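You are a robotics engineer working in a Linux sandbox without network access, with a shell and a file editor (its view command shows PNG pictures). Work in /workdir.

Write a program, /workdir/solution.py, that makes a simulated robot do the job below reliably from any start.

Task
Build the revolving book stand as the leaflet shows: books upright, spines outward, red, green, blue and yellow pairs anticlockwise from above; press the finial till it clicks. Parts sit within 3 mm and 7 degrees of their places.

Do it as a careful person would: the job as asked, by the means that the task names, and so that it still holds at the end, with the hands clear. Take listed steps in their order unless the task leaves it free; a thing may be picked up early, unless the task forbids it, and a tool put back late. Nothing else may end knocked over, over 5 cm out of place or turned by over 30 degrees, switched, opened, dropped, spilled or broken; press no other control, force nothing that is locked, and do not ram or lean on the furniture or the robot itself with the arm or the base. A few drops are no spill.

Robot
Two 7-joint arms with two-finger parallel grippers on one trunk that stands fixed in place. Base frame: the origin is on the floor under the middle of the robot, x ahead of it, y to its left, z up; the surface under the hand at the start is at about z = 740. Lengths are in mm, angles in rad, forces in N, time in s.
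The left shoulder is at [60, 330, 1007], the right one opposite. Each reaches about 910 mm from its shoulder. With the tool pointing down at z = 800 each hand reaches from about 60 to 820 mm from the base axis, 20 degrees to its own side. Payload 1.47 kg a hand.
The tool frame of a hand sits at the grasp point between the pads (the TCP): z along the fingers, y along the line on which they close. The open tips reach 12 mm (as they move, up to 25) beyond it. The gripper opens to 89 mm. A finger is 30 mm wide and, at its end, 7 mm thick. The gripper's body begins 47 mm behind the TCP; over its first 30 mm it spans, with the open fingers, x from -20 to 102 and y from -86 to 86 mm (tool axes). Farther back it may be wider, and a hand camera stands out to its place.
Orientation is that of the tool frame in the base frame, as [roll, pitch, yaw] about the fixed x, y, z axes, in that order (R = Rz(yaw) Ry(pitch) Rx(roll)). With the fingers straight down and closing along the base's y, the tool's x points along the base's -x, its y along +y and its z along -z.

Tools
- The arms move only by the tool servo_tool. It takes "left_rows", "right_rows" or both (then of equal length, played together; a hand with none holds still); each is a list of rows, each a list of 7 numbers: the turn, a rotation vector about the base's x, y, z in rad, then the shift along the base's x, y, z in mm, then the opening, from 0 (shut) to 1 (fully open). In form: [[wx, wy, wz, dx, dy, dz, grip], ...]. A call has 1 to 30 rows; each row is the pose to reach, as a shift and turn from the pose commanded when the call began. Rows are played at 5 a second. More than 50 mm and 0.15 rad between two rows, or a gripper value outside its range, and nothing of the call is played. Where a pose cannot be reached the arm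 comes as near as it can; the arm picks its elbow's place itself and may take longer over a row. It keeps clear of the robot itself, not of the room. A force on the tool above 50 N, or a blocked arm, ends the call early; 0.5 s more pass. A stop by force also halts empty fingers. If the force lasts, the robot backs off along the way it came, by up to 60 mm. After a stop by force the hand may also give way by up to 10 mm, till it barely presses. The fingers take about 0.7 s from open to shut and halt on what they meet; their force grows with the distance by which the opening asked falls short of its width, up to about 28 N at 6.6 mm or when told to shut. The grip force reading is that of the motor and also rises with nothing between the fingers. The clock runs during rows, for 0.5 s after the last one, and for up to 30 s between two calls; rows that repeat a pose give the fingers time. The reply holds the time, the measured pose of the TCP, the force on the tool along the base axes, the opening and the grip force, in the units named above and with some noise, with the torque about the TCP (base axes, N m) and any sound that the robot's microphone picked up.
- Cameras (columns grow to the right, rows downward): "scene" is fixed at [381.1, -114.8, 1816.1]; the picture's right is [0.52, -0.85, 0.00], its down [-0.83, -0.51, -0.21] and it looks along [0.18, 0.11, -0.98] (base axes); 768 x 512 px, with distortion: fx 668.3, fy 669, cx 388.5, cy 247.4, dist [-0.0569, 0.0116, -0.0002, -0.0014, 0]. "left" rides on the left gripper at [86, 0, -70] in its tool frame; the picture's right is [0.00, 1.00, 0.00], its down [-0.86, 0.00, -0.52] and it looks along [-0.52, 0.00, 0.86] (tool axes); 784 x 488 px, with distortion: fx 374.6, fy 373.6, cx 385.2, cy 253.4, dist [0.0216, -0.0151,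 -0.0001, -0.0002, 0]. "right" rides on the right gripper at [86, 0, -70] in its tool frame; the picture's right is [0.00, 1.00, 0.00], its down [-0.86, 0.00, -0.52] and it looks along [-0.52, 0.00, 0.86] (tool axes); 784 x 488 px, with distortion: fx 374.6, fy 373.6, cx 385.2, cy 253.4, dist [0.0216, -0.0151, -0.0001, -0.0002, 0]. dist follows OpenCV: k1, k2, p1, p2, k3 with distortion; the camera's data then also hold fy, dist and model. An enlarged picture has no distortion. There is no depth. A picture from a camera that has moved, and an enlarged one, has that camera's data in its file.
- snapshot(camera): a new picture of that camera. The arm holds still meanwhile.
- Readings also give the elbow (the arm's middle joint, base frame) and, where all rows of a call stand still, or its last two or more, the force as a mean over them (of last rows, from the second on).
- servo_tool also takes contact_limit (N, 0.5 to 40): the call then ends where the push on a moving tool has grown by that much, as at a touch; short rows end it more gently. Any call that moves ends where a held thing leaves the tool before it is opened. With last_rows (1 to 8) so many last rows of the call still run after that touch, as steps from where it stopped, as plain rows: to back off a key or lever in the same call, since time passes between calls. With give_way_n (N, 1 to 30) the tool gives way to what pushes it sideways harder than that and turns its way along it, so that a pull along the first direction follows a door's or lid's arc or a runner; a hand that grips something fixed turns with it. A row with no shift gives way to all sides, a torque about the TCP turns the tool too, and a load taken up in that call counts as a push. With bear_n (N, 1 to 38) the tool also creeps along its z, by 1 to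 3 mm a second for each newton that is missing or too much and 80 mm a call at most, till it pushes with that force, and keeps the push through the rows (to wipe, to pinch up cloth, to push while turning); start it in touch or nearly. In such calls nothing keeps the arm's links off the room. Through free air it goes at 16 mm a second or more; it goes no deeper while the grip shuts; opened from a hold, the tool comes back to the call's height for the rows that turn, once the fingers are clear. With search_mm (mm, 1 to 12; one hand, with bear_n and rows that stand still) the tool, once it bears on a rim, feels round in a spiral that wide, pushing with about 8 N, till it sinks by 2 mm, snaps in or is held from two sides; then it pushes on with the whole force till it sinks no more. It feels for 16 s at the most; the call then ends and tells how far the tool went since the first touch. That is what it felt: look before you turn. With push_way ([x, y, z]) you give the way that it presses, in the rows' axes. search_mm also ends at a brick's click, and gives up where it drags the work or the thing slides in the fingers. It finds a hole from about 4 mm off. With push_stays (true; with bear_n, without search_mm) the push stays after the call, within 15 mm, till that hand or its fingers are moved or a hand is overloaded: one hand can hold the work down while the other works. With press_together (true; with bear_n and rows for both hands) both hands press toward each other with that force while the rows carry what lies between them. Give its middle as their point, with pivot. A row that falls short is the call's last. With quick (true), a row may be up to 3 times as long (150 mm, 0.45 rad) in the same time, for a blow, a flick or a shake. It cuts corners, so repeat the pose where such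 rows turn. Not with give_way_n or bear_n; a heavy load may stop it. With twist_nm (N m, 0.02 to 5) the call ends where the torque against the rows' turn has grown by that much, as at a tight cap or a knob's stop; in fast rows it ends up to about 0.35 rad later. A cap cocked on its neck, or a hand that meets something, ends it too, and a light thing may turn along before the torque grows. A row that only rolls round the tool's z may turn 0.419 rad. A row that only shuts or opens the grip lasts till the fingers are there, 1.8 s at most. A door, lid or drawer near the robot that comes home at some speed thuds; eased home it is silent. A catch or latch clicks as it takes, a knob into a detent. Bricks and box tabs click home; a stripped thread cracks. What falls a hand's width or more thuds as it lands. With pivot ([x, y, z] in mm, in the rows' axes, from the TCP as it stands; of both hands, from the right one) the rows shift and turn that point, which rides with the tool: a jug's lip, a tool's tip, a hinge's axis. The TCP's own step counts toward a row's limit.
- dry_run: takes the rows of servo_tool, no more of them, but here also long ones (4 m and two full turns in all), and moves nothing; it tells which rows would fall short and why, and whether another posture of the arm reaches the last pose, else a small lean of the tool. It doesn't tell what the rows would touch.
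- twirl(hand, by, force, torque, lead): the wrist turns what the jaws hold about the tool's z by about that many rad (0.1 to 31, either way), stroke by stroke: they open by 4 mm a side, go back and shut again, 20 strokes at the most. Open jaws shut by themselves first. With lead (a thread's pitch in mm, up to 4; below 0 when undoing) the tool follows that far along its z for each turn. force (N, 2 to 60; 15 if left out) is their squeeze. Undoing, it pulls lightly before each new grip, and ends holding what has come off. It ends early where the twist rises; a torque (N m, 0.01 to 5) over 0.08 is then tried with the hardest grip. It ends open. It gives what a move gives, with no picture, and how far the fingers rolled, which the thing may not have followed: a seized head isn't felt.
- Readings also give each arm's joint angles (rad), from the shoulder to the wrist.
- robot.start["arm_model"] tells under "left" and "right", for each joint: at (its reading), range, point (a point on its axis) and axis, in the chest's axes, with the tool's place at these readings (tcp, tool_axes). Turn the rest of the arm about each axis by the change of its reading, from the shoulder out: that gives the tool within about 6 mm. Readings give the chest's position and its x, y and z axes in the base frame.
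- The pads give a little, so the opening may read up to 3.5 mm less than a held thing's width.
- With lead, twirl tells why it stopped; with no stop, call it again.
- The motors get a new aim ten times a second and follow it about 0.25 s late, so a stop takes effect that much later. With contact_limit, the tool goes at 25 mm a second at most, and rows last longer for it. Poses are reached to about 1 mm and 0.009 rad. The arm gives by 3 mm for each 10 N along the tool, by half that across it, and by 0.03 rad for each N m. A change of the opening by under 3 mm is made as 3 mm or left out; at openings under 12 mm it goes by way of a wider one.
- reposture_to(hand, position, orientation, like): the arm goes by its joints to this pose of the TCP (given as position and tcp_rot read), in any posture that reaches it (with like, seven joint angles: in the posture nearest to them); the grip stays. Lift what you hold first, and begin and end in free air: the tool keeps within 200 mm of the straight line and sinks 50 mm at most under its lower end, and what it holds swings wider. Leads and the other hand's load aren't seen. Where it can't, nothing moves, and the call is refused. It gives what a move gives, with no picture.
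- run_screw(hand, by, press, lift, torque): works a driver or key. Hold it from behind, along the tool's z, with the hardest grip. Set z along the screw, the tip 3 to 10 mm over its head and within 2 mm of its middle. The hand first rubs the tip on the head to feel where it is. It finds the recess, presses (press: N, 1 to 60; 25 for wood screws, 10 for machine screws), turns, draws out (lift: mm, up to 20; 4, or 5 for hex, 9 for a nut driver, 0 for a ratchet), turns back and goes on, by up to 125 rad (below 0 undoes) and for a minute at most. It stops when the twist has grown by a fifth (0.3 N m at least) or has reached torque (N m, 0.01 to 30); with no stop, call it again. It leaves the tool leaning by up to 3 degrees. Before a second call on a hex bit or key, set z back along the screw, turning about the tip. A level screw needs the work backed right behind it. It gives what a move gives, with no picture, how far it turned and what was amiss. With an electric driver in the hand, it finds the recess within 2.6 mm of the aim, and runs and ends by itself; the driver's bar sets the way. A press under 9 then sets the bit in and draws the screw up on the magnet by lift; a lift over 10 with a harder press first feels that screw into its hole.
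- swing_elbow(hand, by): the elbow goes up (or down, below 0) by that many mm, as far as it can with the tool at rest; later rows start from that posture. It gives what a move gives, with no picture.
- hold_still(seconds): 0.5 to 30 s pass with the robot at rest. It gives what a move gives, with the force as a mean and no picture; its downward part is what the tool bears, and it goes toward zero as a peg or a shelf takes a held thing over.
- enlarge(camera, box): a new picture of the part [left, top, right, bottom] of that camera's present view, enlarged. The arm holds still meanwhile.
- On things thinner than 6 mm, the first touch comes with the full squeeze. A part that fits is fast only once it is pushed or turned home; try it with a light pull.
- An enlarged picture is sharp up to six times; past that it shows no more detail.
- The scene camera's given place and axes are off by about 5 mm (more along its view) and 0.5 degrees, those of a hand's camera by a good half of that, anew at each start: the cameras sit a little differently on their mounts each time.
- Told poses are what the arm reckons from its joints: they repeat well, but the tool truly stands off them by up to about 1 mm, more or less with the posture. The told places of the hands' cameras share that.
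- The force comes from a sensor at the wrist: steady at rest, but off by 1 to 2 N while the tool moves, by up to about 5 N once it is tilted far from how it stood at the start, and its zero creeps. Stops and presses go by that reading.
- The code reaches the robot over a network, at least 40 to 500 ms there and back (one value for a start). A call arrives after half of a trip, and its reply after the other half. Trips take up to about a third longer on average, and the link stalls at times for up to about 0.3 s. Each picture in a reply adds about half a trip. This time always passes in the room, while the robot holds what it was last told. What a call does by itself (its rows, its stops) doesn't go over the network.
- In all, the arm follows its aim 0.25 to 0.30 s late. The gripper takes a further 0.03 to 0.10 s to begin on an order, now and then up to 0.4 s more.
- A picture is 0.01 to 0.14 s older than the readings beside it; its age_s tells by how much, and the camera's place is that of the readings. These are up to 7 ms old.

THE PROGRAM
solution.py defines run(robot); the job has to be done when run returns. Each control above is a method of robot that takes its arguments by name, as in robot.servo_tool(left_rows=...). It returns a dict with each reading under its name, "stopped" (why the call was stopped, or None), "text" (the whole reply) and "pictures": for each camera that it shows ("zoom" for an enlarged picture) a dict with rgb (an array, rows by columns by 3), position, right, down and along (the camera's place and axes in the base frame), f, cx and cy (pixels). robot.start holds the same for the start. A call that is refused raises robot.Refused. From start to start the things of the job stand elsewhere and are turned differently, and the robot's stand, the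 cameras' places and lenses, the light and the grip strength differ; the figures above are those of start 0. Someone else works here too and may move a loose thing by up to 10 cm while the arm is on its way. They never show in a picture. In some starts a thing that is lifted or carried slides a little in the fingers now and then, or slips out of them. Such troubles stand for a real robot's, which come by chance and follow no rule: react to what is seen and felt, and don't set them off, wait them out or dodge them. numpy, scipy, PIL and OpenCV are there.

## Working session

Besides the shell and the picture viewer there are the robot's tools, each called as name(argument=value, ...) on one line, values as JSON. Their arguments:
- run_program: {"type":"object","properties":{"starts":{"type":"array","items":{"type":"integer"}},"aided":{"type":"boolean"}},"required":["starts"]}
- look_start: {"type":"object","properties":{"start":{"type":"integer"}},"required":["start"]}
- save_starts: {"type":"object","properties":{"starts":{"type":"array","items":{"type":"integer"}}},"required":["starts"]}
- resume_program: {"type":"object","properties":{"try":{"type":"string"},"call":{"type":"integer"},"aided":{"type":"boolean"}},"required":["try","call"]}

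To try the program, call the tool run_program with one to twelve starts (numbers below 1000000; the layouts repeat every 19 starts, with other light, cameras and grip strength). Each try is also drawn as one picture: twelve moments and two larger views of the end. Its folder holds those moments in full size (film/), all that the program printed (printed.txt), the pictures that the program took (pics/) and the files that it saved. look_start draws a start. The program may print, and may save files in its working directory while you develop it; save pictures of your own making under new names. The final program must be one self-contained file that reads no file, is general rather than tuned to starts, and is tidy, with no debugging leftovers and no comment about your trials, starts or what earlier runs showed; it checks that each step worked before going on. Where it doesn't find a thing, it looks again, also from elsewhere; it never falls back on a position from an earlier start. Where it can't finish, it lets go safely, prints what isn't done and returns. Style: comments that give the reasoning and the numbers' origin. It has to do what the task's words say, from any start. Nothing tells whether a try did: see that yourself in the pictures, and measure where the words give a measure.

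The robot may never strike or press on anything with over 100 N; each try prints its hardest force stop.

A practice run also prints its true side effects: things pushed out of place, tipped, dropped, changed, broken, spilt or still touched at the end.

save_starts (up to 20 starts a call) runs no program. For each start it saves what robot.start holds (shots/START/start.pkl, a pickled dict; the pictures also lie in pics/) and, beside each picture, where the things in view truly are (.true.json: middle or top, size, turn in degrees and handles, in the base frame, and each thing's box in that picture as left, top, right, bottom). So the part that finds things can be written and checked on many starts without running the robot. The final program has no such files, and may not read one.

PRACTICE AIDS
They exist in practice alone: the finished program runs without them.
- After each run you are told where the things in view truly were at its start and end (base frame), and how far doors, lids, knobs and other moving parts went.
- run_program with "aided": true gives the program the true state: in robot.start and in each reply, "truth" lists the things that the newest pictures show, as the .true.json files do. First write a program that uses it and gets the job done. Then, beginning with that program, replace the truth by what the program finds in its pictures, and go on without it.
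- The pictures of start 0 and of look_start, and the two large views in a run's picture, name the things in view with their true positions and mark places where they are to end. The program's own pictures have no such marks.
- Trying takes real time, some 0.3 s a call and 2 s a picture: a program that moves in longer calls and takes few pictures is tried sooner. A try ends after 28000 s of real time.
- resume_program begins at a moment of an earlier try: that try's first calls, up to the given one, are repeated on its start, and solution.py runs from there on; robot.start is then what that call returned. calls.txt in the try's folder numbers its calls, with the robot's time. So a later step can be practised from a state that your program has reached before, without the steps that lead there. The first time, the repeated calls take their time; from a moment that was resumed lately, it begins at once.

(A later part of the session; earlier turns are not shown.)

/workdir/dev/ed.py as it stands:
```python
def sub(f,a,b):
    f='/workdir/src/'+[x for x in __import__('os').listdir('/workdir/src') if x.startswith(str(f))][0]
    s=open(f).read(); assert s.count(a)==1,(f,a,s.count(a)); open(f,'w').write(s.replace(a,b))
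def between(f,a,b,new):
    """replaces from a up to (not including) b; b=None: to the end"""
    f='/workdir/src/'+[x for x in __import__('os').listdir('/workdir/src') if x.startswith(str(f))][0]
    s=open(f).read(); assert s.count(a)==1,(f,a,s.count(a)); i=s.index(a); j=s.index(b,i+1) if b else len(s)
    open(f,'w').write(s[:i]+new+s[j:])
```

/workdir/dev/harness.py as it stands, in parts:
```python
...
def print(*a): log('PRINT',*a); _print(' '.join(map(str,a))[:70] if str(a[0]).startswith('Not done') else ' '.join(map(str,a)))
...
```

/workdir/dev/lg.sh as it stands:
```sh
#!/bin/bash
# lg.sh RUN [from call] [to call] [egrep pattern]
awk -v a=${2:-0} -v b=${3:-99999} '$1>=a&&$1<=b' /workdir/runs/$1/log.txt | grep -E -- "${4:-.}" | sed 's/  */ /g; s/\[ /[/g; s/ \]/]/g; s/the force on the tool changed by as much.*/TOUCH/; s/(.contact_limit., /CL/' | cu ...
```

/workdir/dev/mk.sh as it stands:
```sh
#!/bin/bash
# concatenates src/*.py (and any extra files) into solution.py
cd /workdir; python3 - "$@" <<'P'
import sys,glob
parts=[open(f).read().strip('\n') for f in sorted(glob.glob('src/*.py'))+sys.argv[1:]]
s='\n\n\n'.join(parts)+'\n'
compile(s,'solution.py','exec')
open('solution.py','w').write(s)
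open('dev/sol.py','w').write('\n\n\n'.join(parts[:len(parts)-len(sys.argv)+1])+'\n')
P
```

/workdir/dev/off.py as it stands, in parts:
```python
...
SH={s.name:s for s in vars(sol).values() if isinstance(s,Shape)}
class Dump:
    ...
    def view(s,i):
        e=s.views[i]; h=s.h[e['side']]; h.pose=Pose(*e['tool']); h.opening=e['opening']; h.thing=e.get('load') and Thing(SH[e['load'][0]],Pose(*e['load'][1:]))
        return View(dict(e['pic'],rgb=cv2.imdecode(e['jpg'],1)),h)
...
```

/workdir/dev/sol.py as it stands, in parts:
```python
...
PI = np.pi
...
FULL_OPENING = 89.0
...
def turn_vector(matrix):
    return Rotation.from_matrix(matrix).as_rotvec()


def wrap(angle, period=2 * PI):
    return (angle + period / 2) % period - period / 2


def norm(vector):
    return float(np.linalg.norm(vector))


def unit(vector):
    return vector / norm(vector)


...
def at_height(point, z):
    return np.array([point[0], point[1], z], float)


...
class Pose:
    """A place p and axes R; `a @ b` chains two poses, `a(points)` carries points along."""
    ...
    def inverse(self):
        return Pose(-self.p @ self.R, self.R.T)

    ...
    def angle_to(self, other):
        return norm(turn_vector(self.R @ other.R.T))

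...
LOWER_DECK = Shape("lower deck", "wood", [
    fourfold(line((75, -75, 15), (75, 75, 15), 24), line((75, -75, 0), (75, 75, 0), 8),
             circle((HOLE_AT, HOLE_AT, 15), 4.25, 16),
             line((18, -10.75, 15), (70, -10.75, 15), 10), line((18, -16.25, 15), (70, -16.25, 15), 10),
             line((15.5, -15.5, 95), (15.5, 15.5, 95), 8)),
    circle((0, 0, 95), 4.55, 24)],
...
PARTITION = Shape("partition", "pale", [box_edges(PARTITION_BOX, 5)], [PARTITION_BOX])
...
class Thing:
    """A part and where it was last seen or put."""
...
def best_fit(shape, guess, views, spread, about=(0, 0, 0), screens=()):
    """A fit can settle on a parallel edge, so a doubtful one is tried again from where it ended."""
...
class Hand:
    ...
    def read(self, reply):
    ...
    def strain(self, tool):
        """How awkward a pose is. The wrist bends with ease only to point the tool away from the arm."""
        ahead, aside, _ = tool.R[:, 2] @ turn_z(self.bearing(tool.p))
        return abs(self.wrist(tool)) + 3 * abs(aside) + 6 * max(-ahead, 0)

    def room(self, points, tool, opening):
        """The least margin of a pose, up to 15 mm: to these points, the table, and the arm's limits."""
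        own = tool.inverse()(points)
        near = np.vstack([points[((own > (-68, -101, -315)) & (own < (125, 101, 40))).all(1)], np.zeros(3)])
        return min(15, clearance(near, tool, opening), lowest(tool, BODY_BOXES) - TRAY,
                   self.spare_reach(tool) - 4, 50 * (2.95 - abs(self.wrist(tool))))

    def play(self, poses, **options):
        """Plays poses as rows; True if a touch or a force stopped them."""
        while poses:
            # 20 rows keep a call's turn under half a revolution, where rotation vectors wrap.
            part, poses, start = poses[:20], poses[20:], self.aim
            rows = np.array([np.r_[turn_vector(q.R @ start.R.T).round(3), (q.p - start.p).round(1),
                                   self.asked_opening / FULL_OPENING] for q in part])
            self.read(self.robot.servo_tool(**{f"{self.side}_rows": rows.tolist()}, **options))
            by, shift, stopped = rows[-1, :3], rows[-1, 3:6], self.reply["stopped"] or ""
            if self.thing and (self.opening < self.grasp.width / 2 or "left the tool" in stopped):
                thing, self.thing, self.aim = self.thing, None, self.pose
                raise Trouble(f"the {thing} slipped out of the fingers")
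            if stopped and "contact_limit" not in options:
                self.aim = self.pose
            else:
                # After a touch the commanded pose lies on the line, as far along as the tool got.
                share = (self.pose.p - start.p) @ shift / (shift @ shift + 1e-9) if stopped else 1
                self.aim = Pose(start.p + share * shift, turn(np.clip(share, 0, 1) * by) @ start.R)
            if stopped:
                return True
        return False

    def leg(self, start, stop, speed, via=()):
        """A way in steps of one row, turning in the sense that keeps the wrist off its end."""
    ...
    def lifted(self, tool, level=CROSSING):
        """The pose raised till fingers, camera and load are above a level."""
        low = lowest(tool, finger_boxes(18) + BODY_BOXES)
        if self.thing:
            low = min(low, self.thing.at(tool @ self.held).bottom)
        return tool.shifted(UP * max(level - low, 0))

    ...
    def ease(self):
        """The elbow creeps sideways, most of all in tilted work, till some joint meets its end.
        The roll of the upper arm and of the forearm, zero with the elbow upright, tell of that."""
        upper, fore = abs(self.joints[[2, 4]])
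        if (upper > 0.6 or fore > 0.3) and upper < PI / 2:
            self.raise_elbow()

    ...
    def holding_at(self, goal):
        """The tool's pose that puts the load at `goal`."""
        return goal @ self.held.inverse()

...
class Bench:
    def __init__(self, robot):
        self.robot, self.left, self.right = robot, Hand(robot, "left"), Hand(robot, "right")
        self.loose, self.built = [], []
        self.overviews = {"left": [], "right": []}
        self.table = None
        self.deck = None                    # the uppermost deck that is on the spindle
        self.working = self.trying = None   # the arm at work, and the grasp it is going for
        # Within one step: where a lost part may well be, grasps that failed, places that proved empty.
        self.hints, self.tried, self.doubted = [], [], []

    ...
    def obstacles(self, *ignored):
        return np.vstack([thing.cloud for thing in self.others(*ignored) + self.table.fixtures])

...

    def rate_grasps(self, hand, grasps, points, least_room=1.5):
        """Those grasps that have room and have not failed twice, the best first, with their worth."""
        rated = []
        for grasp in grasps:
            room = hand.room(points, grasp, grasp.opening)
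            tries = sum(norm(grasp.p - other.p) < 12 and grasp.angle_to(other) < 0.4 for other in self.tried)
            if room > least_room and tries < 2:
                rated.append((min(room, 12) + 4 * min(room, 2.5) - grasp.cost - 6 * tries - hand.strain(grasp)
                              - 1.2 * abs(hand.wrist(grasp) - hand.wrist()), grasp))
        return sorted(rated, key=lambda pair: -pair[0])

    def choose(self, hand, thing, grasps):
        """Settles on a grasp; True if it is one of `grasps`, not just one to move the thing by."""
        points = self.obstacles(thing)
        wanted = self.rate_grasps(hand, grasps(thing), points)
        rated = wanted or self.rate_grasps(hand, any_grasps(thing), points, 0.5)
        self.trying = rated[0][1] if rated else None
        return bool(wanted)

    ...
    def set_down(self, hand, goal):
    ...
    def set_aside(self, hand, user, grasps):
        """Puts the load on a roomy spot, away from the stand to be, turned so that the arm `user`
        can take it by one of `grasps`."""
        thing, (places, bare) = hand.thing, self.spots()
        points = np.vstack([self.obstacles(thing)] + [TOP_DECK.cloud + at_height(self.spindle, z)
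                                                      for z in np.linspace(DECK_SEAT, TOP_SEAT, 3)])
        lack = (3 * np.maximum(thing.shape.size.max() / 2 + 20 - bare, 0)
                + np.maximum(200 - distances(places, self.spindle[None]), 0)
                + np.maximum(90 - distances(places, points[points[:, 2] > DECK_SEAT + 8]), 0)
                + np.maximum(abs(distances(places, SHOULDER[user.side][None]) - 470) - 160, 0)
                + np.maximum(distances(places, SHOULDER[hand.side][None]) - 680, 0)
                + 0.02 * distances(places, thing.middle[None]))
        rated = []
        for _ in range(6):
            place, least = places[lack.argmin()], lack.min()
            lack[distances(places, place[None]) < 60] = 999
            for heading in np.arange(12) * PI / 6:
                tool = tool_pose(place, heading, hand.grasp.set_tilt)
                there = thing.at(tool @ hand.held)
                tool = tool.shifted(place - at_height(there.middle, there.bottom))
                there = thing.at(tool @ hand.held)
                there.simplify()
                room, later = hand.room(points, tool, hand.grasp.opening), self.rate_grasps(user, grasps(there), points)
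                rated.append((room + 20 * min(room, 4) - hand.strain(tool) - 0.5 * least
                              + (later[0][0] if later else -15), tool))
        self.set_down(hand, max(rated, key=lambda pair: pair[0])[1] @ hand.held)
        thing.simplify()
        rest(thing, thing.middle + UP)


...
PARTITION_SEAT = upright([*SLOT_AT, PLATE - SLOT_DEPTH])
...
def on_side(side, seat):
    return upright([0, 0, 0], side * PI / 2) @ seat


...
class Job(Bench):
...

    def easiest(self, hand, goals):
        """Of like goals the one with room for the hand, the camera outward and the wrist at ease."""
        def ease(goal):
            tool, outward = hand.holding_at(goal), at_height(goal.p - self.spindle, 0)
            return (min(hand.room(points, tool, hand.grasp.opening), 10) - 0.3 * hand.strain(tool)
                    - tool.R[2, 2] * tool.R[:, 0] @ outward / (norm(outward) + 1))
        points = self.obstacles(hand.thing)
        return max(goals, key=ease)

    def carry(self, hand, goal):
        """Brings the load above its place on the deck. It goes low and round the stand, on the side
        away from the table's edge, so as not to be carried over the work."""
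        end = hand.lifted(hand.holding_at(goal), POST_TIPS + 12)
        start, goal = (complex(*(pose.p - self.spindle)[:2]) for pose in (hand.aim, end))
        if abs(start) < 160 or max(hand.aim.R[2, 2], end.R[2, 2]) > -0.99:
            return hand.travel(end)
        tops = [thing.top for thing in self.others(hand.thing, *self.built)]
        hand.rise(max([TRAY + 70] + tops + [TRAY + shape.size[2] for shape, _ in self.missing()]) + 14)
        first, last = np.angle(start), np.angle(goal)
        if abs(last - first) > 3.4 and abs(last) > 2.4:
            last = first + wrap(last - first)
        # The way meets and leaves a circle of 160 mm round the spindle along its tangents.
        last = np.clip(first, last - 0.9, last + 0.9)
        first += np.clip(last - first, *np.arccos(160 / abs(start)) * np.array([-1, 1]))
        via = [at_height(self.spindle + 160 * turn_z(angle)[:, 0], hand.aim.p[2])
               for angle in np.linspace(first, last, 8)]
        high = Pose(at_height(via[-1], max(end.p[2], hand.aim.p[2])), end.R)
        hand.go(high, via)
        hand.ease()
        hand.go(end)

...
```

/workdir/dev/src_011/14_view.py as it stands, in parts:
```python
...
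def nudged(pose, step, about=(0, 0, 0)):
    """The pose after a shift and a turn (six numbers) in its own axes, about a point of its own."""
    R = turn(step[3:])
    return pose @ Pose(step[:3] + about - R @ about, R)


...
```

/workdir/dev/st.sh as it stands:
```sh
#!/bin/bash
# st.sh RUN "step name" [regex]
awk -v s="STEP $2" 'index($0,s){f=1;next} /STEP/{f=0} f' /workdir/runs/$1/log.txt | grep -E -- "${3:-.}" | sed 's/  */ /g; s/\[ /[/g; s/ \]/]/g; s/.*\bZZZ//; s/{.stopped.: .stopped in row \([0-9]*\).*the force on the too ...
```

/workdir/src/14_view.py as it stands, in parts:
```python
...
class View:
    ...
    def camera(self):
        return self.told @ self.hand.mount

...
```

```bash
cd /workdir && W=150 dev/lg.sh 023_start85 778 812 | grep -v 'fit#' | cut -c1-140 | head -40;  W=150 dev/lg.sh 023_start81 140 160 | grep -v 'fit#' | cut -c1-140 | head -24
```

```text
778 1218 SEE_LOAD finial n 25 moved [-0. -0. 0.1] [0. 0.03 0.01]
780 1220 . l ser 2 [-0.3 0.1 -15.4] -> [382.2, -63.4, 912.0] F [-0.8, 1.0, -0.6] o 21.60 j357 [0.09 2. -2.72] 
780 1220 SETTLE [-0.46 0.28 0.24] yaw -0.08 lean [0.21 0.02]
781 1222 . l ser 5 [0. 0. -5.7] CL5) -> [381.7, -63.5, 906.0] F [-0.8, 0.9, -0.4] o 21.60 j357 [0.09 2. -2.73] 
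782 1224 . l ser 6 [0. 0. -7.7] CL5) -> [381.8, -63.7, 902.1] F [-0.8, 1.0, 0.2] o 21.60 j357 [0.02 2.01 -2.74] {'stopped': "stopped in row 
782 1224 LOWER finial None [382.56 -84.07 888.94] 889.00
783 1225 . l ser 1 [0. 0. 0.] -> [381.8, -63.7, 902.2] F [-0.8, 0.9, 0.0] o 50.00 j357 [0.02 2.01 -2.74] 
784 1226 . l ser 3 [0. 0. 79.3] -> [382.1, -64.4, 981.6] F [-0.8, 1.1, 0.1] o 50.00 j357 [0.04 1.95 -2.53] 
785 1227 . l swi 1 [0 0 0] -> [382.1, -64.1, 981.4] F [-0.9, 1.3, -0.1] o 50.00 j357 [0.04 1.95 -2.53] 
786 1230 . l ser 13 [1.1 -20.3 -15.4] -> [383.0, -84.2, 966.3] F [-0.6, 1.0, -0.3] o 50.00 j357 [0.6 -0.14 0.1] 
787 1230 SEE_FINIAL 1.00
788 1232 . l ser 1 [0. 0. 0.] -> [382.8, -84.2, 966.1] F [-0.7, 0.9, -0.3] o 0.00 j357 [0.6 -0.13 0.1] 
789 1233 . l ser 4 [0. 0. -18.] CL4) -> [383.2, -84.2, 948.0] F [-0.6, 0.8, -0.3] o 0.00 j357 [0.59 -0.15 0.11] 
790 1236 . l ser 11 [0. 0. -14.] CL4) -> [383.3, -84.6, 941.3] F [-0.7, 0.8, 0.4] o 0.00 j357 [0.59 -0.15 0.11] {'stopped': "stopped in row 
791 1237 . l ser 3 [0. -0. -2.] -> [383.1, -84.5, 941.2] F [-0.2, 0.7, 3.0] o 0.00 j357 [0.59 -0.15 0.11] 
792 1238 . l ser 3 [0.1 -0. -2.] -> [383.3, -84.6, 941.2] F [-1.1, 0.9, 5.7] o 0.00 j357 [0.59 -0.15 0.11] 
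793 1239 . l ser 3 [-0.1 0. -2.] -> [383.6, -84.9, 941.2] F [-2.1, 2.1, 9.4] o 0.00 j357 [0.59 -0.15 0.11] 
794 1240 . l ser 3 [-0.2 0.2 -2.] -> [383.7, -85.1, 941.1] F [-2.8, 3.2, 12.7] o 0.00 j357 [0.59 -0.15 0.11] 
795 1242 . l ser 3 [-0.3 0.3 -2.] -> [383.6, -85.0, 941.1] F [-2.2, 3.1, 15.2] o 0.00 j357 [0.59 -0.15 0.11] 
796 1243 . l ser 3 [-0.2 0.3 -2.] -> [384.2, -86.0, 940.9] F [-1.8, 2.7, 17.2] o 0.00 j357 [0.59 -0.16 0.11] 
797 1244 . l ser 3 [-0.2 0.3 -2.] -> [384.3, -86.0, 940.7] F [-1.0, 1.5, 18.8] o 0.00 j357 [0.59 -0.15 0.11] 
798 1245 . l ser 3 [-0. 0.1 -2.] -> [383.9, -85.5, 940.1] F [-2.5, 3.7, 21.8] o 0.00 j357 [0.59 -0.16 0.11] {'heard': 'snap'}
799 1247 . l ser 5 [0.9 -1.2 40.8] -> [382.7, -84.0, 965.8] F [-0.9, 0.9, -0.3] o 0.00 j357 [0.6 -0.13 0.1] 
800 1249 . l ser 2 [0.1 0. -0.1] -> [382.8, -84.0, 965.7] F [-0.8, 0.9, -0.4] o 50.00 j357 [0.6 -0.13 0.1] 
801 1249 SEE_FINIAL 1.00
802 1253 . l ser 17 [-83. 654.1 94.1] -> [299.9, 570.6, 1059.9] F [-0.6, 0.6, -0.3] o 50.00 j357 [-0.41 -0.2 -0.58] 
803 1254 . r ser 2 [0. -0. 0.] -> [300.1, -569.9, 1060.0] F [-0.1, 0.0, 0.5] o 12.00 j357 [-0.42 -0.21 -0.57] 
140 404 . l ser 5 [0. 0. 145.9] -> [528.4, 37.5, 959.0] F [-0.3, -0.6, -1.3] o 20.70 j357 [-0.21 0.44 0.8] 
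141 406 . l swi 1 [0 0 0] -> [528.2, 37.4, 958.4] F [-0.3, -0.4, -1.3] o 20.70 j357 [-0.21 0.44 0.8] 
142 410 . l ser 20 [-2.5 336.4 -2.1] -> [525.4, 373.5, 955.6] F [-0.3, -0.5, -0.7] o 20.70 j357 [-0.05 0.17 2.9] 
143 415 . l ser 20 [0.1 0.1 -98.] CL6) -> [526.4, 374.1, 858.1] F [0.1, -0.9, -0.7] o 20.70 j357 [-0.33 1.29 1.93] 
144 419 . l ser 12 [0. -0. -58.9] CL6) -> [526.2, 374.3, 799.5] F [0.0, -0.4, -0.6] o 20.70 j357 [-0.42 2.15 1.09] 
145 420 . l ser 2 [0. -0. -2.] -> [526.1, 374.6, 797.7] F [-0.3, -0.7, -0.6] o 20.70 j357 [-0.43 2.16 1.08] 
145 420 SETTLE [-0.39 0.41 0.1] yaw -0.17 lean [0.03 -0.08]
146 422 . l ser 7 [0. 0. -9.] CL3) -> [526.3, 374.2, 788.1] F [-0.2, -0.6, -1.0] o 20.70 j357 [-0.45 2.22 1.03] 
147 424 . l ser 2 [0. 0. -8.8] CL6) -> [525.9, 374.3, 779.6] F [-0.1, -0.6, -0.8] o 20.70 j357 [-0.47 2.26 1.] 
148 426 . l ser 6 [0. 0. -8.3] CL3) -> [526.2, 373.5, 775.0] F [-0.5, -0.7, 0.0] o 20.70 j357 [-0.48 2.28 0.98] {'stopped': "stopped in row 
148 426 LOWER finial None [528.7 373.26 750.7] 751.01
149 427 . l ser 1 [0. 0. 0.] -> [526.2, 373.5, 775.0] F [-0.2, -0.7, 0.2] o 31.20 j357 [-0.48 2.28 0.98] 
150 428 . l ser 4 [0. 0. 30.] -> [525.9, 374.3, 805.1] F [-0.1, -0.7, 0.0] o 31.20 j357 [-0.4 2.11 1.13] 
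151 431 . l ser 5 [0. 0. 145.1] -> [525.4, 374.3, 950.5] F [-0.1, -0.5, -0.4] o 31.20 j357 [0.01 0.22 2.86] 
152 434 . l ser 13 [-3.1 -181.7 -4.2] -> [523.5, 192.4, 945.6] F [-0.4, -0.7, 0.0] o 48.50 j357 [0.03 -0. 1.86] 
154 436 . l ser 3 [44.9 0.2 0.1] -> [567.8, 192.7, 946.3] F [-0.2, -1.2, -0.2] o 48.50 j357 [0.02 -0.01 1.84] 
155 438 . l ser 3 [0. 0. -58.7] -> [567.7, 192.8, 887.0] F [-0.3, -0.9, -0.1] o 48.50 j357 [0.02 -0.01 1.84] 
156 438 PICK lower deck [567.78 192.92 748.] yaw -0.02 lean [-0. -0.] up [0. 0. 1.] bottom 748.00 grasp [567.78 192.92 842.61] yaw -90.02 le
157 440 . l ser 2 [-0. 0.2 -12.] -> [567.8, 193.3, 875.5] F [-0.1, -0.8, 0.0] o 48.50 j357 [-0.04 0.01 1.82] 
158 442 . l ser 7 [-0. -0.1 -32.7] CL5) -> [568.4, 192.9, 842.8] F [-0.3, -0.6, -0.3] o 48.50 j357 [-0.04 0.02 1.82] 
159 444 . l ser 1 [0. 0. 0.] -> [567.9, 193.0, 843.0] F [-1.5, -0.3, 1.2] o 31.90 j357 [-0.04 0.02 1.82] 
```

```bash
cd /workdir && cat > solution.py <<'E'
def run(robot):
    for rows in ([[0,0,0,50,0,-100,1]], [[0,0,0,100,0,0,1],[0,0,0,600,0,0,1]], [[0,0,2.0,0,0,0,1],[0,0,4.0,0,0,0,1]], [[0,0,2.0,0,0,0,1],[0,0,-2.283,0,0,0,1]],[[0,0,-2.0,0,0,0,1]], [[0,0,2.7,0,0,0,1],[0.9,-0.3,2.7,0,0,0,1],[0.9,-0.3,2.7,0,0,-280,1]]):
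        try:
            r = robot.dry_run(left_rows=rows)
            print(rows, {k: v for k, v in r.items() if k != "pictures"})
        except robot.Refused as e:
            print(rows, "REFUSED", e)
E
```

```text
(no output)
```

run_program(starts=[0])

```text
start 0: the program ran to its end; ended at 1 s after 6 calls; force stops 0; side effects: none; picture: runs/024_start0/film.png
truly, at the start (base frame, mm): weighted foot middle [565.0, -20.0, 818.0], turned 164.0 degrees; bearing ring middle [703.0, 57.0, 744.0], turned -129.0 degrees; lower deck middle [668.0, 306.0, 795.0], turned -93.0 degrees; top deck middle [502.0, 313.0, 759.0], turned -93.0 degrees; partition middle [448.0, 168.0, 792.0], turned -93.0 degrees; turned post middle [480.0, -191.0, 799.0], turned -90.0 degrees; miniature book middle [655.0, -246.0, 783.0], turned -87.0 degrees; miniature book middle [753.0, -347.0, 775.0], turned -32.0 degrees; partition middle [490.0, 166.0, 792.0], turned -93.0 degrees; turned post middle [480.0, -247.0, 799.0], turned -90.0 degrees; miniature book middle [537.0, -184.0, 783.0], turned 145.0 degrees; miniature book middle [574.0, -415.0, 775.0], turned 85.0 degrees; partition middle [532.0, 164.0, 792.0], turned -93.0 degrees; turned post middle [480.0, -303.0, 799.0], turned -90.0 degrees; miniature book middle [537.0, -303.0, 783.0], turned 77.0 degrees; miniature book middle [655.0, -188.0, 783.0], turned -92.0 degrees
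truly, at the end (base frame, mm): weighted foot middle [565.0, -20.0, 818.0], turned 164.0 degrees; bearing ring middle [703.0, 57.0, 744.0], turned -129.0 degrees; lower deck middle [668.0, 306.0, 795.0], turned -93.0 degrees; top deck middle [502.0, 313.0, 759.0], turned -93.0 degrees; partition middle [448.0, 168.0, 792.0], turned -93.0 degrees; turned post middle [480.0, -191.0, 799.0], turned -90.0 degrees; miniature book middle [655.0, -246.0, 783.0], turned -87.0 degrees; miniature book middle [753.0, -347.0, 775.0], turned -32.0 degrees; partition middle [490.0, 166.0, 792.0], turned -93.0 degrees; turned post middle [480.0, -247.0, 799.0], turned -90.0 degrees; miniature book middle [537.0, -184.0, 783.0], turned 145.0 degrees; miniature book middle [574.0, -415.0, 775.0], turned 85.0 degrees; partition middle [532.0, 164.0, 792.0], turned -93.0 degrees; turned post middle [480.0, -303.0, 799.0], turned -90.0 degrees; miniature book middle [537.0, -303.0, 783.0], turned 77.0 degrees; miniature book middle [655.0, -188.0, 783.0], turned -92.0 degrees
[[0, 0, 0, 50, 0, -100, 1]] {'stopped': None, 'text': 'every row is in reach', 'every row is in reach': ''}
[[0, 0, 0, 100, 0, 0, 1], [0, 0, 0, 600, 0, 0, 1]] {'stopped': None, 'text': 'left hand would fall short: row 2 (row 2: joint 1 at its end (1 is at the shoulder); short by 322.0 mm and 0.0 rad; no clear posture reaches the last pose from here)', 'left hand would fall short': 'row 2 (row 2: joint 1 at its end (1 is at the shoulder); short by 322.0 mm and 0.0 rad; no clear posture reaches the last pose from here)'}
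[[0, 0, 2.0, 0, 0, 0, 1], [0, 0, 4.0, 0, 0, 0, 1]] {'stopped': None, 'text': 'every row is in reach', 'every row is in reach': ''}
[[0, 0, 2.0, 0, 0, 0, 1], [0, 0, -2.283, 0, 0, 0, 1]] {'stopped': None, 'text': "left hand would fall short: row 2 (row 2: the arm would meet the robot's body; short by 0.0 mm and 1.047 rad; another posture of the arm reaches the last pose)", 'left hand would fall short': "row 2 (row 2: the arm would meet the robot's body; short by 0.0 mm and 1.047 rad; another posture of the arm reaches the last pose)"}
[[0, 0, -2.0, 0, 0, 0, 1]] {'stopped': None, 'text': "left hand would fall short: row 1 (row 1: the arm would meet the robot's body; short by 0.0 mm and 0.768 rad; another posture of the arm reaches the last pose)", 'left hand would fall short': "row 1 (row 1: the arm would meet the robot's body; short by 0.0 mm and 0.768 rad; another posture of the arm reaches the last pose)"}
[[0, 0, 2.7, 0, 0, 0, 1], [0.9, -0.3, 2.7, 0, 0, 0, 1], [0.9, -0.3, 2.7, 0, 0, -280, 1]] {'stopped': None, 'text': 'every row is in reach', 'every row is in reach': ''}
```

```bash
cd /workdir/dev && grep -n "def unit" -A3 ../src/10_base.py && python - <<'E'
from ed import *
sub(20,'''    def play(self, poses, **options):
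        """Plays poses as rows; True if a touch or a force stopped them."""
        while poses:
            # 20 rows keep a call's turn under half a revolution, where rotation vectors wrap.
            part, poses, start = poses[:20], poses[20:], self.aim
            rows = np.array([np.r_[turn_vector(q.R @ start.R.T).round(3), (q.p - start.p).round(1),
                                   self.asked_opening / FULL_OPENING] for q in part])
''','''    def rows(self, poses):
        """Poses as rows, whose turns run on smoothly past half a revolution."""
        rows, by = [], np.zeros(3)
        for pose in poses:
            short = turn_vector(pose.R @ self.aim.R.T)
            by = short if norm(short - by) < PI else short - 2 * PI * unit(short)
            rows.append(np.r_[by.round(3), (pose.p - self.aim.p).round(1), self.asked_opening / FULL_OPENING])
        return np.array(rows)

    def reaches(self, tool):
        """On the way to a tilted pose the wrist may pass straight and swing to its end, so the robot is asked."""
        if tool.R[2, 2] < -0.95:
            return True
        start = self.lifted(self.aim)
        rows = self.rows([start, *self.leg(start, self.lifted(tool), 220)[::-3][::-1], tool])
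        return "fall short" not in self.robot.dry_run(**{f"{self.side}_rows": rows.tolist()})["text"]

    def best_of(self, rated, margin):
        """The best of some rated poses, or one up to `margin` worse if only that is in reach."""
        rated = sorted(rated, key=lambda pair: -pair[0])[:20]
        return next((tool for worth, tool in rated if worth > rated[0][0] - margin and self.reaches(tool)), rated[0][1])

    def play(self, poses, **options):
        """Plays poses as rows; True if a touch or a force stopped them."""
        while poses:
            rows, poses, start = self.rows(poses[:20]), poses[20:], self.aim
''')
sub(30,"self.trying = rated[0][1] if rated else None","self.trying = hand.best_of(rated, 20) if rated else None")
sub(30,'''                rated.append((room + 20 * min(room, 4) - hand.strain(tool) - 0.5 * least
                              + (later[0][0] if later else -15), tool))
        self.set_down(hand, max(rated, key=lambda pair: pair[0])[1] @ hand.held)
''','''                rated.append((room + 20 * min(room, 4) - hand.strain(tool) - 0.5 * least - 20 * self.failures(tool, 60)
                              + (later[0][0] if later else -15), tool))
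        self.trying = hand.best_of(rated, 25)
        self.set_down(hand, self.trying @ hand.held)
''')
sub(30,'''            room = hand.room(points, grasp, grasp.opening)
            tries = sum(norm(grasp.p - other.p) < 12 and grasp.angle_to(other) < 0.4 for other in self.tried)
''','''            room, tries = hand.room(points, grasp, grasp.opening), self.failures(grasp, 12)
''')
sub(30,'''    def rate_grasps(''','''    def failures(self, tool, within):
        return sum(norm(tool.p - other.p) < within and tool.angle_to(other) < 0.4 for other in self.tried)

    def rate_grasps(''')
sub(30,"# the arm at work, and the grasp it is going for","# the arm at work, and the pose it is going for")
sub(30,"grasps that failed, places","poses that failed, places")
between(40,'    def easiest(','    def carry(','''    def easiest(self, hand, goals):
        """Of like goals the one with room for the hand, the camera outward and the wrist at ease."""
        points, rated = self.obstacles(hand.thing), []
        for goal in goals:
            tool, outward = hand.holding_at(goal), at_height(goal.p - self.spindle, 0)
            rated.append((min(hand.room(points, tool, hand.grasp.opening), 10) - 0.3 * hand.strain(tool)
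                          - tool.R[2, 2] * tool.R[:, 0] @ outward / (norm(outward) + 1), tool))
        return hand.best_of(rated, 5) @ hand.held

''')
E
cat go.sh; grep -n "servo_tool\|def __getattr__\|REFUSED" *.py | grep -v "^sol.py" | head; cd ..; W=200 dev/st.sh 023_start83 "partition" 'XXX'; grep -h "truly, at the end" -r runs/023_start83/printed.txt | head -2 | cut -c1-200; W=170 dev/lg.sh 023_start83 0 400 'STEP|LOWER part|fit#[0-9]+ partition \[[0-9]+\] .* 77[0-9]\.' | tail -22
```

```text
51:def unit(vector):
52-    return vector / norm(vector)
53-
54-
#!/bin/bash
# go.sh [stop step name] [checkpoint file] : builds the logging version
cd /workdir; python3 - "$@" <<'Q'
import sys,base64,os
a=sys.argv[1:]+['','']
open('dev/_cfg.py','w').write('_SKIP=%r\n_STOP=%r\n_CK=%r\n'%(os.environ.get('SKIP','@'),a[0],base64.b64encode(open(a[1],'rb').read()).decode() if a[1] else ''))
Q
dev/mk.sh dev/_cfg.py dev/harness.py dev/drive.py
base0.py:19:        s.last=s.r.servo_tool(**{h+'_rows':rows},**kw)
e2.py:137:            self.read(self.robot.servo_tool(**{f"{self.side}_rows": rows.tolist()}, **options))
harness.py:10:    def __getattr__(s,n):
harness.py:16:            except Exception as e: log('REFUSED',n,e); raise
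harness.py:19:            if n in('servo_tool','reposture_to','swing_elbow'):
0 0 STEP looking the kit over
41 117 STEP the foot
67 183 STEP the bearing ring
92 215 STEP the lower deck
141 290 STEP setting up the right camera
170 332 STEP partition 1
195 392 LOWER partition None [522.83 -126.03 770.66] 771.28
198 394 fit#217 partition [49] s=0.97 [522.44 -126.03 771.41] yaw -179.85 lean [0.41 -0.39] step [-0.19 0.43 0.13] [-0.45 -0.76 0.07]
198 394 STEP partition 2
222 425 LOWER partition None [492.83 -68.51 770.57] 771.69
225 427 fit#235 partition [57] s=0.96 [493.51 -67.97 771.46] yaw -89.78 lean [-0.34 -0.44] step [-0.58 0.2 -0.24] [0.24 0.26 0.34]
225 427 STEP partition 3
253 462 LOWER partition None [435.65 -98.61 770.85] 771.64
256 464 fit#253 partition [65] s=0.97 [434.78 -99.19 771.62] yaw 179.29 lean [0.64 0.37] step [0.14 0.26 -0.02] [0.51 -0.54 -0.47]
256 464 STEP partition 4
279 492 LOWER partition None [466.26 -156.25 770.65] 771.36
282 494 fit#271 partition [73] s=0.91 [466.34 -155.86 771.] yaw 90.56 lean [-0.77 -0.61] step [-0.56 -0.28 -0.36] [-0.77 -0.93 0.52]
282 494 STEP post 1
309 529 STEP post 2
335 560 STEP post 3
364 595 STEP post 4
391 626 STEP red book 1
```

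```bash
cd /workdir && cat dev/acc.py; cat dev/harness.py; tail -5 runs/023_start83/printed.txt | cut -c1-300; ls runs/023_start83 runs/023_start83/film | tr '\n' ' '; ls runs/023_start83/pics | tail -4
```

```text
"""acc.py RUN...: own book measurements (before>after push) and true offsets on the deck"""
import sys,pickle,re,glob,numpy as np
np.set_printoptions(precision=1,suppress=True,linewidth=200)
for d in sorted(sum((glob.glob('/workdir/runs/'+a+'*') for a in sys.argv[1:]),[])):
    out=[];cur=None
    for l in open(d+'/log.txt'):
        if ' STEP ' in l:
            cur=[] if 'book' in l and 'checking' not in l else None
            if cur is not None: out.append(cur)
        if 'SEE_BOOK' in l and cur is not None: cur.append([float(x) for x in re.findall(r'-?\d+\.\d*',l.split('SEE_BOOK')[1])])
    print(d[-11:],' '.join('%.1f>%.1f(%.0f)'%(c[0][1],c[-1][1],c[-1][3]) for c in out if c))
import pickle as _pk, time as _time, os as _os, traceback as _tb
np.set_printoptions(precision=2,suppress=True,linewidth=200)
_PLAN=[]; _RNG=[]; _JOB=[]; _LOG=[]; _VIEWS=[]; _CROPS=[]; _N=[0]; _T=[0.0]; _TRUTH=[None]; _FITS=[]
def log(*a):
    _LOG.append('%d %.0f '%(_N[0],_T[0])+' '.join(('%.2f'%x if isinstance(x,float) else str(x)) for x in a))
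    open('log.txt','a').write(_LOG[-1]+'\n')
def ps(p): return '%s yaw %.2f lean %s'%(p.p,np.degrees(p.yaw),np.degrees(np.arcsin(np.clip(p.R[:2,2],-1,1))))
class _Spy:
    def __init__(s,r): s.r=r; s.start=r.start; s.Refused=r.Refused
    def __getattr__(s,n):
        f=getattr(s.r,n)
        def g(**k):
            _N[0]+=1
            try:
                r=f(**k)
            except Exception as e: log('REFUSED',n,e); raise
            _T[0]=r.get('clock',_T[0])
            if r.get('truth'): _TRUTH[0]=r['truth']
            if n in('servo_tool','reposture_to','swing_elbow'):
                side=k.get('hand') or ('left' if 'left_rows' in k else 'right'); rows=k.get(side+'_rows',[[0]*7])
                opt={a:b for a,b in k.items() if a in('contact_limit','bear_n','search_mm','give_way_n')}
                ex={a:b for a,b in r.items() if not(a.startswith(('left','right','chest')) or a in('clock','text','pictures','truth')) and b}
                log('  .',side[0],n[:3],len(rows),np.round(rows[-1][3:6],1),*opt.items(),'->',r[side+'_position'],'F',r[side+'_ft_force'],'o',r[side+'_opening'],'j357',np.array(r[side+'_joint angles'])[[2,4,6]],ex or '')
            return r
        return g
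_vi=View.__init__
def _vinit(s,pic,hand):
    _vi(s,pic,hand); s.n=len(_VIEWS)
    _VIEWS.append(dict(side=hand.side,call=_N[0],jpg=cv2.imencode('.jpg',np.ascontiguousarray(pic['rgb'],np.uint8),[1,98,cv2.IMWRITE_JPEG_SAMPLING_FACTOR,cv2.IMWRITE_JPEG_SAMPLING_FACTOR_444])[1],pic={k:v for k,v in pic.items() if k!='rgb'},tool=(hand.pose.p,hand.pose.R),opening=hand.opening,truth=_TRUTH[0],load=hand.thing and (hand.thing.shape.name,hand.thing.pose.p,hand.thing.pose.R)))
View.__init__=_vinit
_bf=best_fit
def best_fit(shape,guess,views,spread,about=(0,0,0),screens=()):
    f=_bf(shape,guess,views,spread,about,screens)
    log('fit#%d'%len(_FITS),shape.name,[getattr(v,'n',-1) for v in views],'s=%.2f'%f.support,ps(f.pose),'step',f.step[:3],np.degrees(f.step[3:]))
    _FITS.append(dict(shape=shape.name,guess=(guess.p,guess.R),pose=(f.pose.p,f.pose.R),views=[getattr(v,'n',-1) for v in views],spread=spread,about=about,support=f.support,screens=[(t.shape.name,t.pose.p,t.pose.R) for t in screens]))
    return f
_print=print
def print(*a): log('PRINT',*a); _print(' '.join(map(str,a))[:70] if str(a[0]).startswith('Not done') else ' '.join(map(str,a)))
def _dump(hands):
    _pk.dump(dict(views=_VIEWS,fits=_FITS,mount={h.side:(h.mount.p,h.mount.R) for h in hands},balance={h.side:h.balance for h in hands}),open('dump.pkl','wb'))
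green book 1, attempt 1: the green book met something on its way down
runs/023_start83: calls.txt ck_0.pkl ck_141.pkl ck_170.pkl ck_198.pkl ck_225.pkl ck_256.pkl ck_282.pkl ck_309.pkl ck_335.pkl ck_364.pkl ck_391.pkl ck_41.pkl ck_427.pkl ck_463.pkl ck_543.pkl ck_582.pkl ck_619.pkl ck_657.pkl ck_67.pkl ck_700.pkl ck_742.pkl ck_744.pkl ck_746.pkl ck_748.pkl ck_750.pkl ck_752.pkl ck_754.pkl ck_757.pkl ck_759.pkl ck_786.pkl ck_92.pkl dump.pkl film film.png log.txt pics printed.txt solution.py  runs/023_start83/film: 00_0s.png 01_24s.png 02_109s.png 03_168s.png 04_234s.png 05_290s.png 06_425s.png 07_527s.png 08_728s.png 09_897s.png 10_1165s.png 11_1249s.png 867_zoom.json
867_zoom.png
881_zoom.json
881_zoom.png
```

```bash
cd /workdir && W=190 dev/st.sh 023_start83 "green book 1" | grep -v 'fit#' | sed -n '8,34p' | cut -c1-190; echo; grep -n "PRINT" runs/023_start8[45]/log.txt; cd dev; cat > t_part.py <<'E'
from off import *
import re
# lean of the four partitions in every view of the deck
D=Dump(sys.argv[1]); last=None
for k,f in enumerate(D.fits):
    if f['shape']!='lower deck' or f['support']<0.6 or len(f['views'])>1 or D.views[f['views'][0]]['call']<int(sys.argv[2]): continue
    if D.views[f['views'][0]].get('load') and len(sys.argv)<4: continue
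    v=D.view(f['views'][0]); deck=Pose(*f['pose']); scr=[Thing(SH[n],Pose(p,R)) for n,p,R in f['screens']]+[Thing(LOWER_DECK,deck)]; s=''
    for side in range(4):
        g=deck@on_side(side,PARTITION_SEAT)
        ft=best_fit(PARTITION,g,[v],np.array([.3,.3,.3,.03,.01,.01]),(0,0,4),[t for t in scr if norm(t.pose.p-g.p)>10])
        s+=' | %5.1f %5.1f s%.2f'%(*g.inverse()(ft.pose([0,0,89]))[:2],ft.support)
    print(D.views[f['views'][0]]['call'],deck.p[:2].round(1),'%.1f'%np.degrees(deck.yaw),s)
E
export OMP_NUM_THREADS=1 OPENBLAS_NUM_THREADS=1; ./mk.sh; python t_part.py 023_start83 380 | awk 'NR%3==1'
```

```text
472 737 . r ser 1 [0. 0. 0.] -> [393.6,-286.0,824.9] F [0.1,0.6,0.2] o 24.00 j357 [0.02 0.02 0.18] 
474 739 . r ser 2 [0. 0. 4.] -> [393.3,-286.3,828.8] F [-0.2,0.3,-0.8] o 24.00 j357 [0.02 0.01 0.18] 
475 740 . r ser 2 [0. 0. 8.] -> [393.0,-286.1,836.7] F [-0.1,0.3,-0.8] o 24.00 j357 [0.02 0.02 0.18] 
476 741 . r ser 3 [0. 0. 16.] -> [393.2,-286.5,852.8] F [-0.2,0.5,-0.6] o 24.00 j357 [0.02 0.02 0.18] 
477 742 . r ser 3 [0. 0. 57.6] -> [393.6,-286.1,910.8] F [-0.2,0.6,-0.9] o 24.00 j357 [0.02 0.02 0.18] 
478 745 . r ser 13 [15.6 32. 49.9] -> [408.7,-254.0,960.5] F [-0.1,0.5,-0.8] o 24.00 j357 [-0.17 -0.04 -1.34] 
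479 747 . r ser 4 [79.3 55.4 0.] -> [488.8,-199.0,960.0] F [0.0,0.4,-0.7] o 24.00 j357 [-0.14 0.02 -1.31] 
480 747 SEE_LOAD green book n 25 moved [-0.28 0.27 -0.03] [0.31 -0.1 0.05]
482 749 . r ser 2 [-1.7 -0.9 -11.] -> [486.3,-200.7,950.1] F [-0.2,0.5,-0.8] o 24.00 j357 [-0.14 0.02 -1.33] 
482 749 SETTLE [0.76 -0.01 0.77] yaw 0.14 lean [0.05 -0.18]
483 753 . r ser 17 [0.6 0.3 -83.1] CL4) -> [487.7,-199.5,868.6] F [-0.2,0.5,0.2] o 24.00 j357 [-0.14 0.06 -1.36] TOUCH r17
483 753 PRINT green book 1,attempt 1: the green book met something on its way down
484 755 . r ser 4 [0. 0. 129.8] -> [487.2,-199.9,998.0] F [-0.2,0.5,-0.6] o 24.00 j357 [-0.13 0.02 -1.32] 
485 758 . r ser 13 [-92.7 -85.6 -0.2] -> [394.5,-284.9,998.5] F [0.0,0.5,-0.6] o 24.00 j357 [-0.01 0. 0.19] 
486 762 . r ser 20 [-0. -0.1 -99.4] CL6) -> [394.3,-285.3,898.4] F [-0.3,0.4,-0.7] o 24.00 j357 [-0. 0.01 0.19] 
487 765 . r ser 10 [-0. 0. -49.7] CL6) -> [394.5,-285.3,848.7] F [-0.2,0.4,-0.7] o 24.00 j357 [-0. 0.01 0.19] 
488 766 . r ser 2 [-0. 0. -2.] -> [394.2,-285.2,847.3] F [-0.1,0.4,-0.5] o 24.00 j357 [-0. 0.01 0.19] 
488 766 SETTLE [0.04 0.19 0.21] yaw 0.00 lean [0.12 -0.25]
489 768 . r ser 7 [0. 0. -9.] CL3) -> [394.2,-285.3,837.6] F [-0.1,0.4,-0.7] o 24.00 j357 [-0. 0.01 0.19] 
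490 769 . r ser 2 [0. 0. -8.5] CL6) -> [394.9,-285.1,836.9] F [-0.4,0.6,0.4] o 24.00 j357 [-0. 0.01 0.19] TOUCH r2
490 769 LOWER green book None [413.35 -286.94 759.82] 748.00
491 770 . r ser 1 [0. 0. 0.] -> [394.8,-285.2,836.8] F [0.2,0.4,0.1] o 33.10 j357 [-0.01 0.02 0.17] 
492 772 . r ser 4 [0. 0. 30.] -> [394.2,-285.0,867.2] F [-0.1,0.7,-0.1] o 33.10 j357 [-0.01 0.02 0.18] 
493 773 . r ser 3 [0. 0. 79.2] -> [394.2,-285.2,945.6] F [-0.1,0.4,-0.1] o 33.10 j357 [-0. 0.01 0.18] 
494 776 . r ser 13 [88.2 46.1 13.9] -> [483.1,-239.4,959.9] F [-0.4,0.4,-0.1] o 88.80 j357 [0.26 0.04 1.88] 
496 779 . r ser 12 [44.5 32.9 0.] -> [527.2,-206.6,959.6] F [0.1,0.5,-0.2] o 88.80 j357 [0.26 -0.01 0.44] 
498 782 . r ser 12 [-31.5 46. 0.1] -> [495.8,-160.5,960.4] F [-0.3,0.4,-0.3] o 88.80 j357 [0.32 0. -1.] 

runs/023_start84/log.txt:168:86 204 PRINT the bearing ring, attempt 1: the foot is not where it was
runs/023_start84/log.txt:238:119 283 PRINT the bearing ring, attempt 2: the bearing ring slipped out of the fingers
runs/023_start84/log.txt:904:509 826 PRINT red book 1, attempt 1: the red book slipped out of the fingers
runs/023_start84/log.txt:1015:538 896 PRINT red book 1, attempt 2: the red book met something on its way down
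runs/023_start85/log.txt:1305:748 1147 PRINT the finial, attempt 1: the finial is not where it was seen
421 [ 478.9 -110.9] 0.8  |  -1.2  -0.9 s0.92 |  -1.3   1.2 s0.92 |  -0.9   0.5 s0.89 |   0.0   0.5 s0.91
463 [ 479.2 -110.7] 1.2  |   0.0  -0.0 s0.00 |  -1.4   6.4 s0.87 |  -0.8   0.9 s0.91 |   0.1  -0.7 s0.68
543 [ 478.3 -110.1] 1.9  |  -0.6  -5.6 s1.00 |  -1.4  -0.3 s0.72 |  -1.1   7.1 s0.80 |   0.7   0.1 s0.86
613 [ 477.9 -110.8] 2.6  |   0.1  -4.1 s0.83 |  -1.4   4.2 s0.88 |  -1.6   6.2 s0.88 |  -0.0   2.2 s0.88
657 [ 477.5 -110.8] 3.1  |   0.9   0.5 s0.85 |   0.6   3.7 s0.72 |   0.0   0.0 s0.00 |  -0.2   2.0 s0.95
700 [ 478.3 -111.1] 3.3  |  -0.4   1.7 s0.72 |  -0.4   5.0 s1.00 |  -2.0   3.9 s0.91 |  -0.7   0.8 s0.88
742 [ 478.4 -111.4] 3.5  |  -1.3   0.9 s0.79 |  -0.7   6.2 s0.89 |   1.1   4.6 s0.56 |  -0.0   0.0 s0.00
748 [ 477.9 -111.3] 3.6  |   0.5   0.2 s0.85 |  -1.2   3.8 s0.62 |   0.0  -0.0 s0.00 |  -0.3   1.8 s0.90
754 [ 477.9 -110.5] 3.5  |  -0.7  -1.3 s0.94 |  -1.6  -0.1 s0.74 |  -1.4   7.1 s0.88 |   0.4   0.2 s0.87
763 [ 478.9 -111.7] 3.5  |  -0.2  -0.3 s0.90 |  -1.3   5.0 s0.92 |  -1.7   6.0 s0.90 |   0.3   0.9 s0.97
```

```bash
cd /workdir/dev; python - <<'E'
s=open('t_part.py').read()
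s=s.replace("ft=best_fit(PARTITION,g,[v],np.array([.3,.3,.3,.03,.01,.01]),(0,0,4),[t for t in scr if norm(t.pose.p-g.p)>10])","fs=[best_fit(PARTITION,nudged(g,[0,0,0,a,0,0],(0,0,4.5)),[v],np.array([.4,.4,.3,.008,.008,.01]),(0,0,4),[t for t in scr if norm(t.pose.p-g.p)>10]) for a in (.07,0,-.07)]; ft=max(fs,key=lambda f:f.support)")
s=s.replace("s+=' | %5.1f %5.1f s%.2f'%(*g.inverse()(ft.pose([0,0,89]))[:2],ft.support)","s+=' | %4.1f %2.0f %2.0f %2.0f'%(g.inverse()(ft.pose([0,0,89]))[1],*[f.support*99 for f in fs])")
s=s.replace("deck.p[:2].round(1),","deck.inverse()(v.camera.p)[:2].round(),")
open('t_part.py','w').write(s)
E
export OMP_NUM_THREADS=1 OPENBLAS_NUM_THREADS=1; sed -n '140,215p' ../src/14_view.py; grep STEP ../runs/023_start85/log.txt | awk '{printf "%s:%s%s%s ",$1,$4,$5,$6}'; echo; python t_part.py 023_start85 270 | awk 'NR%2==1'
```

```text
            self.offsets, self.strengths = view.edges_across(self.pixels, self.normals, min(int(reach), 120))

    def evidence(self):
        """How many samples lie on a strong edge. Faint edges are everywhere, and count little."""
        return (self.strengths ** 2 / (1 + (self.offsets / (2.5 * self.blur[:, None])) ** 2)).max(1).sum()

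    def traced(self):
        """The samples that have a clear edge within about a millimetre, each moved exactly onto it."""
        worth = self.strengths / (1 + (self.offsets / (5 * self.blur[:, None])) ** 2)
        across, by = self.jacobian[:, :3], self.offsets[np.arange(len(worth)), worth.argmax(1)]
        moved = self.points + across * (by / ((across ** 2).sum(1) + 1e-9))[:, None]
        return np.c_[moved, self.directions][worth.max(1) > 0.4]

    def shift(self, pose):
        return ((self.view.project(pose(self.points)) - self.pixels) * self.normals).sum(1)


class Fit:
    """The pose near `guess` at which a shape's outline lies best on the pictures' edges.

    `spread` tells how far off the guess may be (three shifts, three turns, in the shape's axes).
    A cloud of trial poses that shrinks round the best one gets past stray edges; least squares
    then finish. `met` tells which samples of the visible outline lie on an edge, and `support`
    their share: under 0.35 where the thing is not, 0.45 to 0.98 where it is."""

    DICE = np.random.default_rng(0)

    def __init__(self, shape, guess, views, spread, about=(0, 0, 0), screens=(), start=np.zeros(6)):
        spread, about = np.maximum(spread, 1e-6), np.array(about, float)
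        self.step, self.support, self.stretch = start.copy(), 0.0, 0.0
        self.pose = nudged(guess, self.step, about)
        for share, slack in [(1, 1), (0.6, 1), (0.35, 1), (0.2, 1), (0.1, 1), (0, 3), (0, 2), (0, 1), (0, 1)]:
            self.edges = [Edges(shape, self.pose, view, share * spread, about, screens) for view in views]
            J, blur, offsets, strengths = (np.concatenate([getattr(e, name) for e in self.edges])
                                           for name in ("jacobian", "blur", "offsets", "strengths"))
            if len(J) < 4:
                return
            if share:
                trials = np.vstack([np.zeros(6), self.DICE.normal(size=(500, 6))]) * share * spread
                width = np.hypot(blur, 0.3 * share * np.linalg.norm(J * spread, axis=1))
                moved = (trials @ J.T / width).astype(np.float32)
                near = np.zeros_like(moved)
                for offset, strength in zip(np.float32(offsets.T / width), np.float32(strengths.T)):
                    near = np.maximum(near, strength / (1 + (moved - offset) ** 2))
                self.step += trials[np.argmax(near.mean(1) - 0.002 * (((self.step + trials) / spread) ** 2).sum(1))]
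            else:
                weights = strengths / (1 + (offsets / (slack * blur[:, None])) ** 2) ** 2
                self.matched = offsets[np.arange(len(J)), weights.argmax(1)]
                self.weight = weights.max(1) / blur ** 2
                normal = J.T @ (J * self.weight[:, None]) + np.diag(spread ** -2.0)
                self.step += np.linalg.solve(normal, J.T @ (self.weight * self.matched) - self.step / spread ** 2)
            self.pose = nudged(guess, self.step, about)
        self.met = ((abs(offsets) < 1.5 * blur[:, None]) & (strengths > 0.25)).any(1)
        self.support, self.stretch = float(self.met.sum() / max(len(J), 25)), ((self.step / spread) ** 2).sum()


def best_fit(shape, guess, views, spread, about=(0, 0, 0), screens=()):
    """A fit can settle on a parallel edge, so a doubtful one is tried again from where it ended."""
    best = Fit(shape, guess, views, spread, about, screens)
    for _ in range(3):
        if best.support > 0.9:
            break
        best = max(best, Fit(shape, guess, views, spread, about, screens, best.step), key=lambda f: f.support)
    return best


def calibrate(hand, fits, level):
    """Finds how the camera sits on its mount: only with the right mount do views of the deck
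    from several headings and places agree. Returns the deck's pose and the misfit in pixels."""
    deck = upright(at_height(np.mean([fit.pose.p for fit in fits], axis=0), level), fits[0].pose.yaw)

    def misses(x):
        hand.mount = nudged(Pose(), x[:6])
        return np.concatenate([(fit.edges[0].shift(nudged(deck, x[6:])) - fit.matched) * np.sqrt(fit.weight)
                               for fit in fits])

0:lookingthekit 53:thefoot 53:thebearingring 78:thelowerdeck 104:settingupthe 128:partition1 157:partition2 188:partition3 215:partition4 245:post1 273:post2 299:post3 326:post4 352:redbook1 394:redbook2 431:greenbook1 474:greenbook2 514:bluebook1 551:bluebook2 588:yellowbook1 630:yellowbook2 668:checkingyellowbook 670:checkingyellowbook 672:checkingbluebook 674:checkingbluebook 676:checkinggreenbook 678:checkinggreenbook 680:checkingredbook 684:checkingredbook 687:thetopdeck 717:thefinial 
382 [-187.   -7.] 0.1  |  0.4 40 71 63 |  1.8 34 77 74 | -0.2 24 86 53 | -0.4 65 86 69
394 [-195.   -7.] 0.2  |  0.5 43 87 63 |  6.8 38 76 91 | -0.3 23 88 55 |  4.4 63 88 89
431 [-195.  -39.] 0.3  | -5.9  0  0  0 |  6.4 12 44 84 |  0.8 23 92 38 | -0.9 40 67 67
468 [   6. -207.] 0.3  | -6.6 97 72 59 |  0.1 26 76 75 |  0.6 55 71 51 |  0.1 37 81 38
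508 [  39. -185.] 0.8  |  1.2 84 92 92 | -5.9  0  0  0 |  1.3 46 86 65 |  0.4 30 83 50
545 [185.   7.] 1.2  | -4.5 85 32 40 |  5.1 41 69 89 |  0.3 47 91 71 |  1.3 32 83 48
582 [186.  39.] 1.6  | -4.1 78 45 38 |  5.3 46 51 55 | -5.9  0  0  0 |  2.3 32 87 94
618 [ -6. 186.] 1.9  | -3.9 87 87 36 |  5.1 28 42 90 | -0.7 60 83 60 |  0.6 48 87 67
630 [ -8. 194.] 1.9  | -1.7 36 79 48 |  5.3 30 40 90 | -0.7 72 84 51 |  0.6 42 83 67
668 [-39. 193.] 1.9  |  0.9 45 82 52 |  6.3 10 50 89 | -5.8 59 55 59 | -5.9  0  0  0
672 [ -6. 184.] 1.9  |  0.8 36 83 44 |  5.9 26 38 96 | -0.6 54 85 59 |  0.2 48 83 67
676 [185.   7.] 2.1  | -0.3 23 83 50 |  4.7 65 75 85 |  0.4 48 91 67 |  1.5 32 79 40
680 [   7. -186.] 2.0  | -0.4 68 83 65 |  1.3 40 83 75 |  3.0 36 75 79 | -0.1 32 82 48
687 [-186.   -7.] 1.9  | -0.0 40 91 67 |  6.0 36 55 63 |  0.3 28 86 43 | -0.5 61 79 66
```

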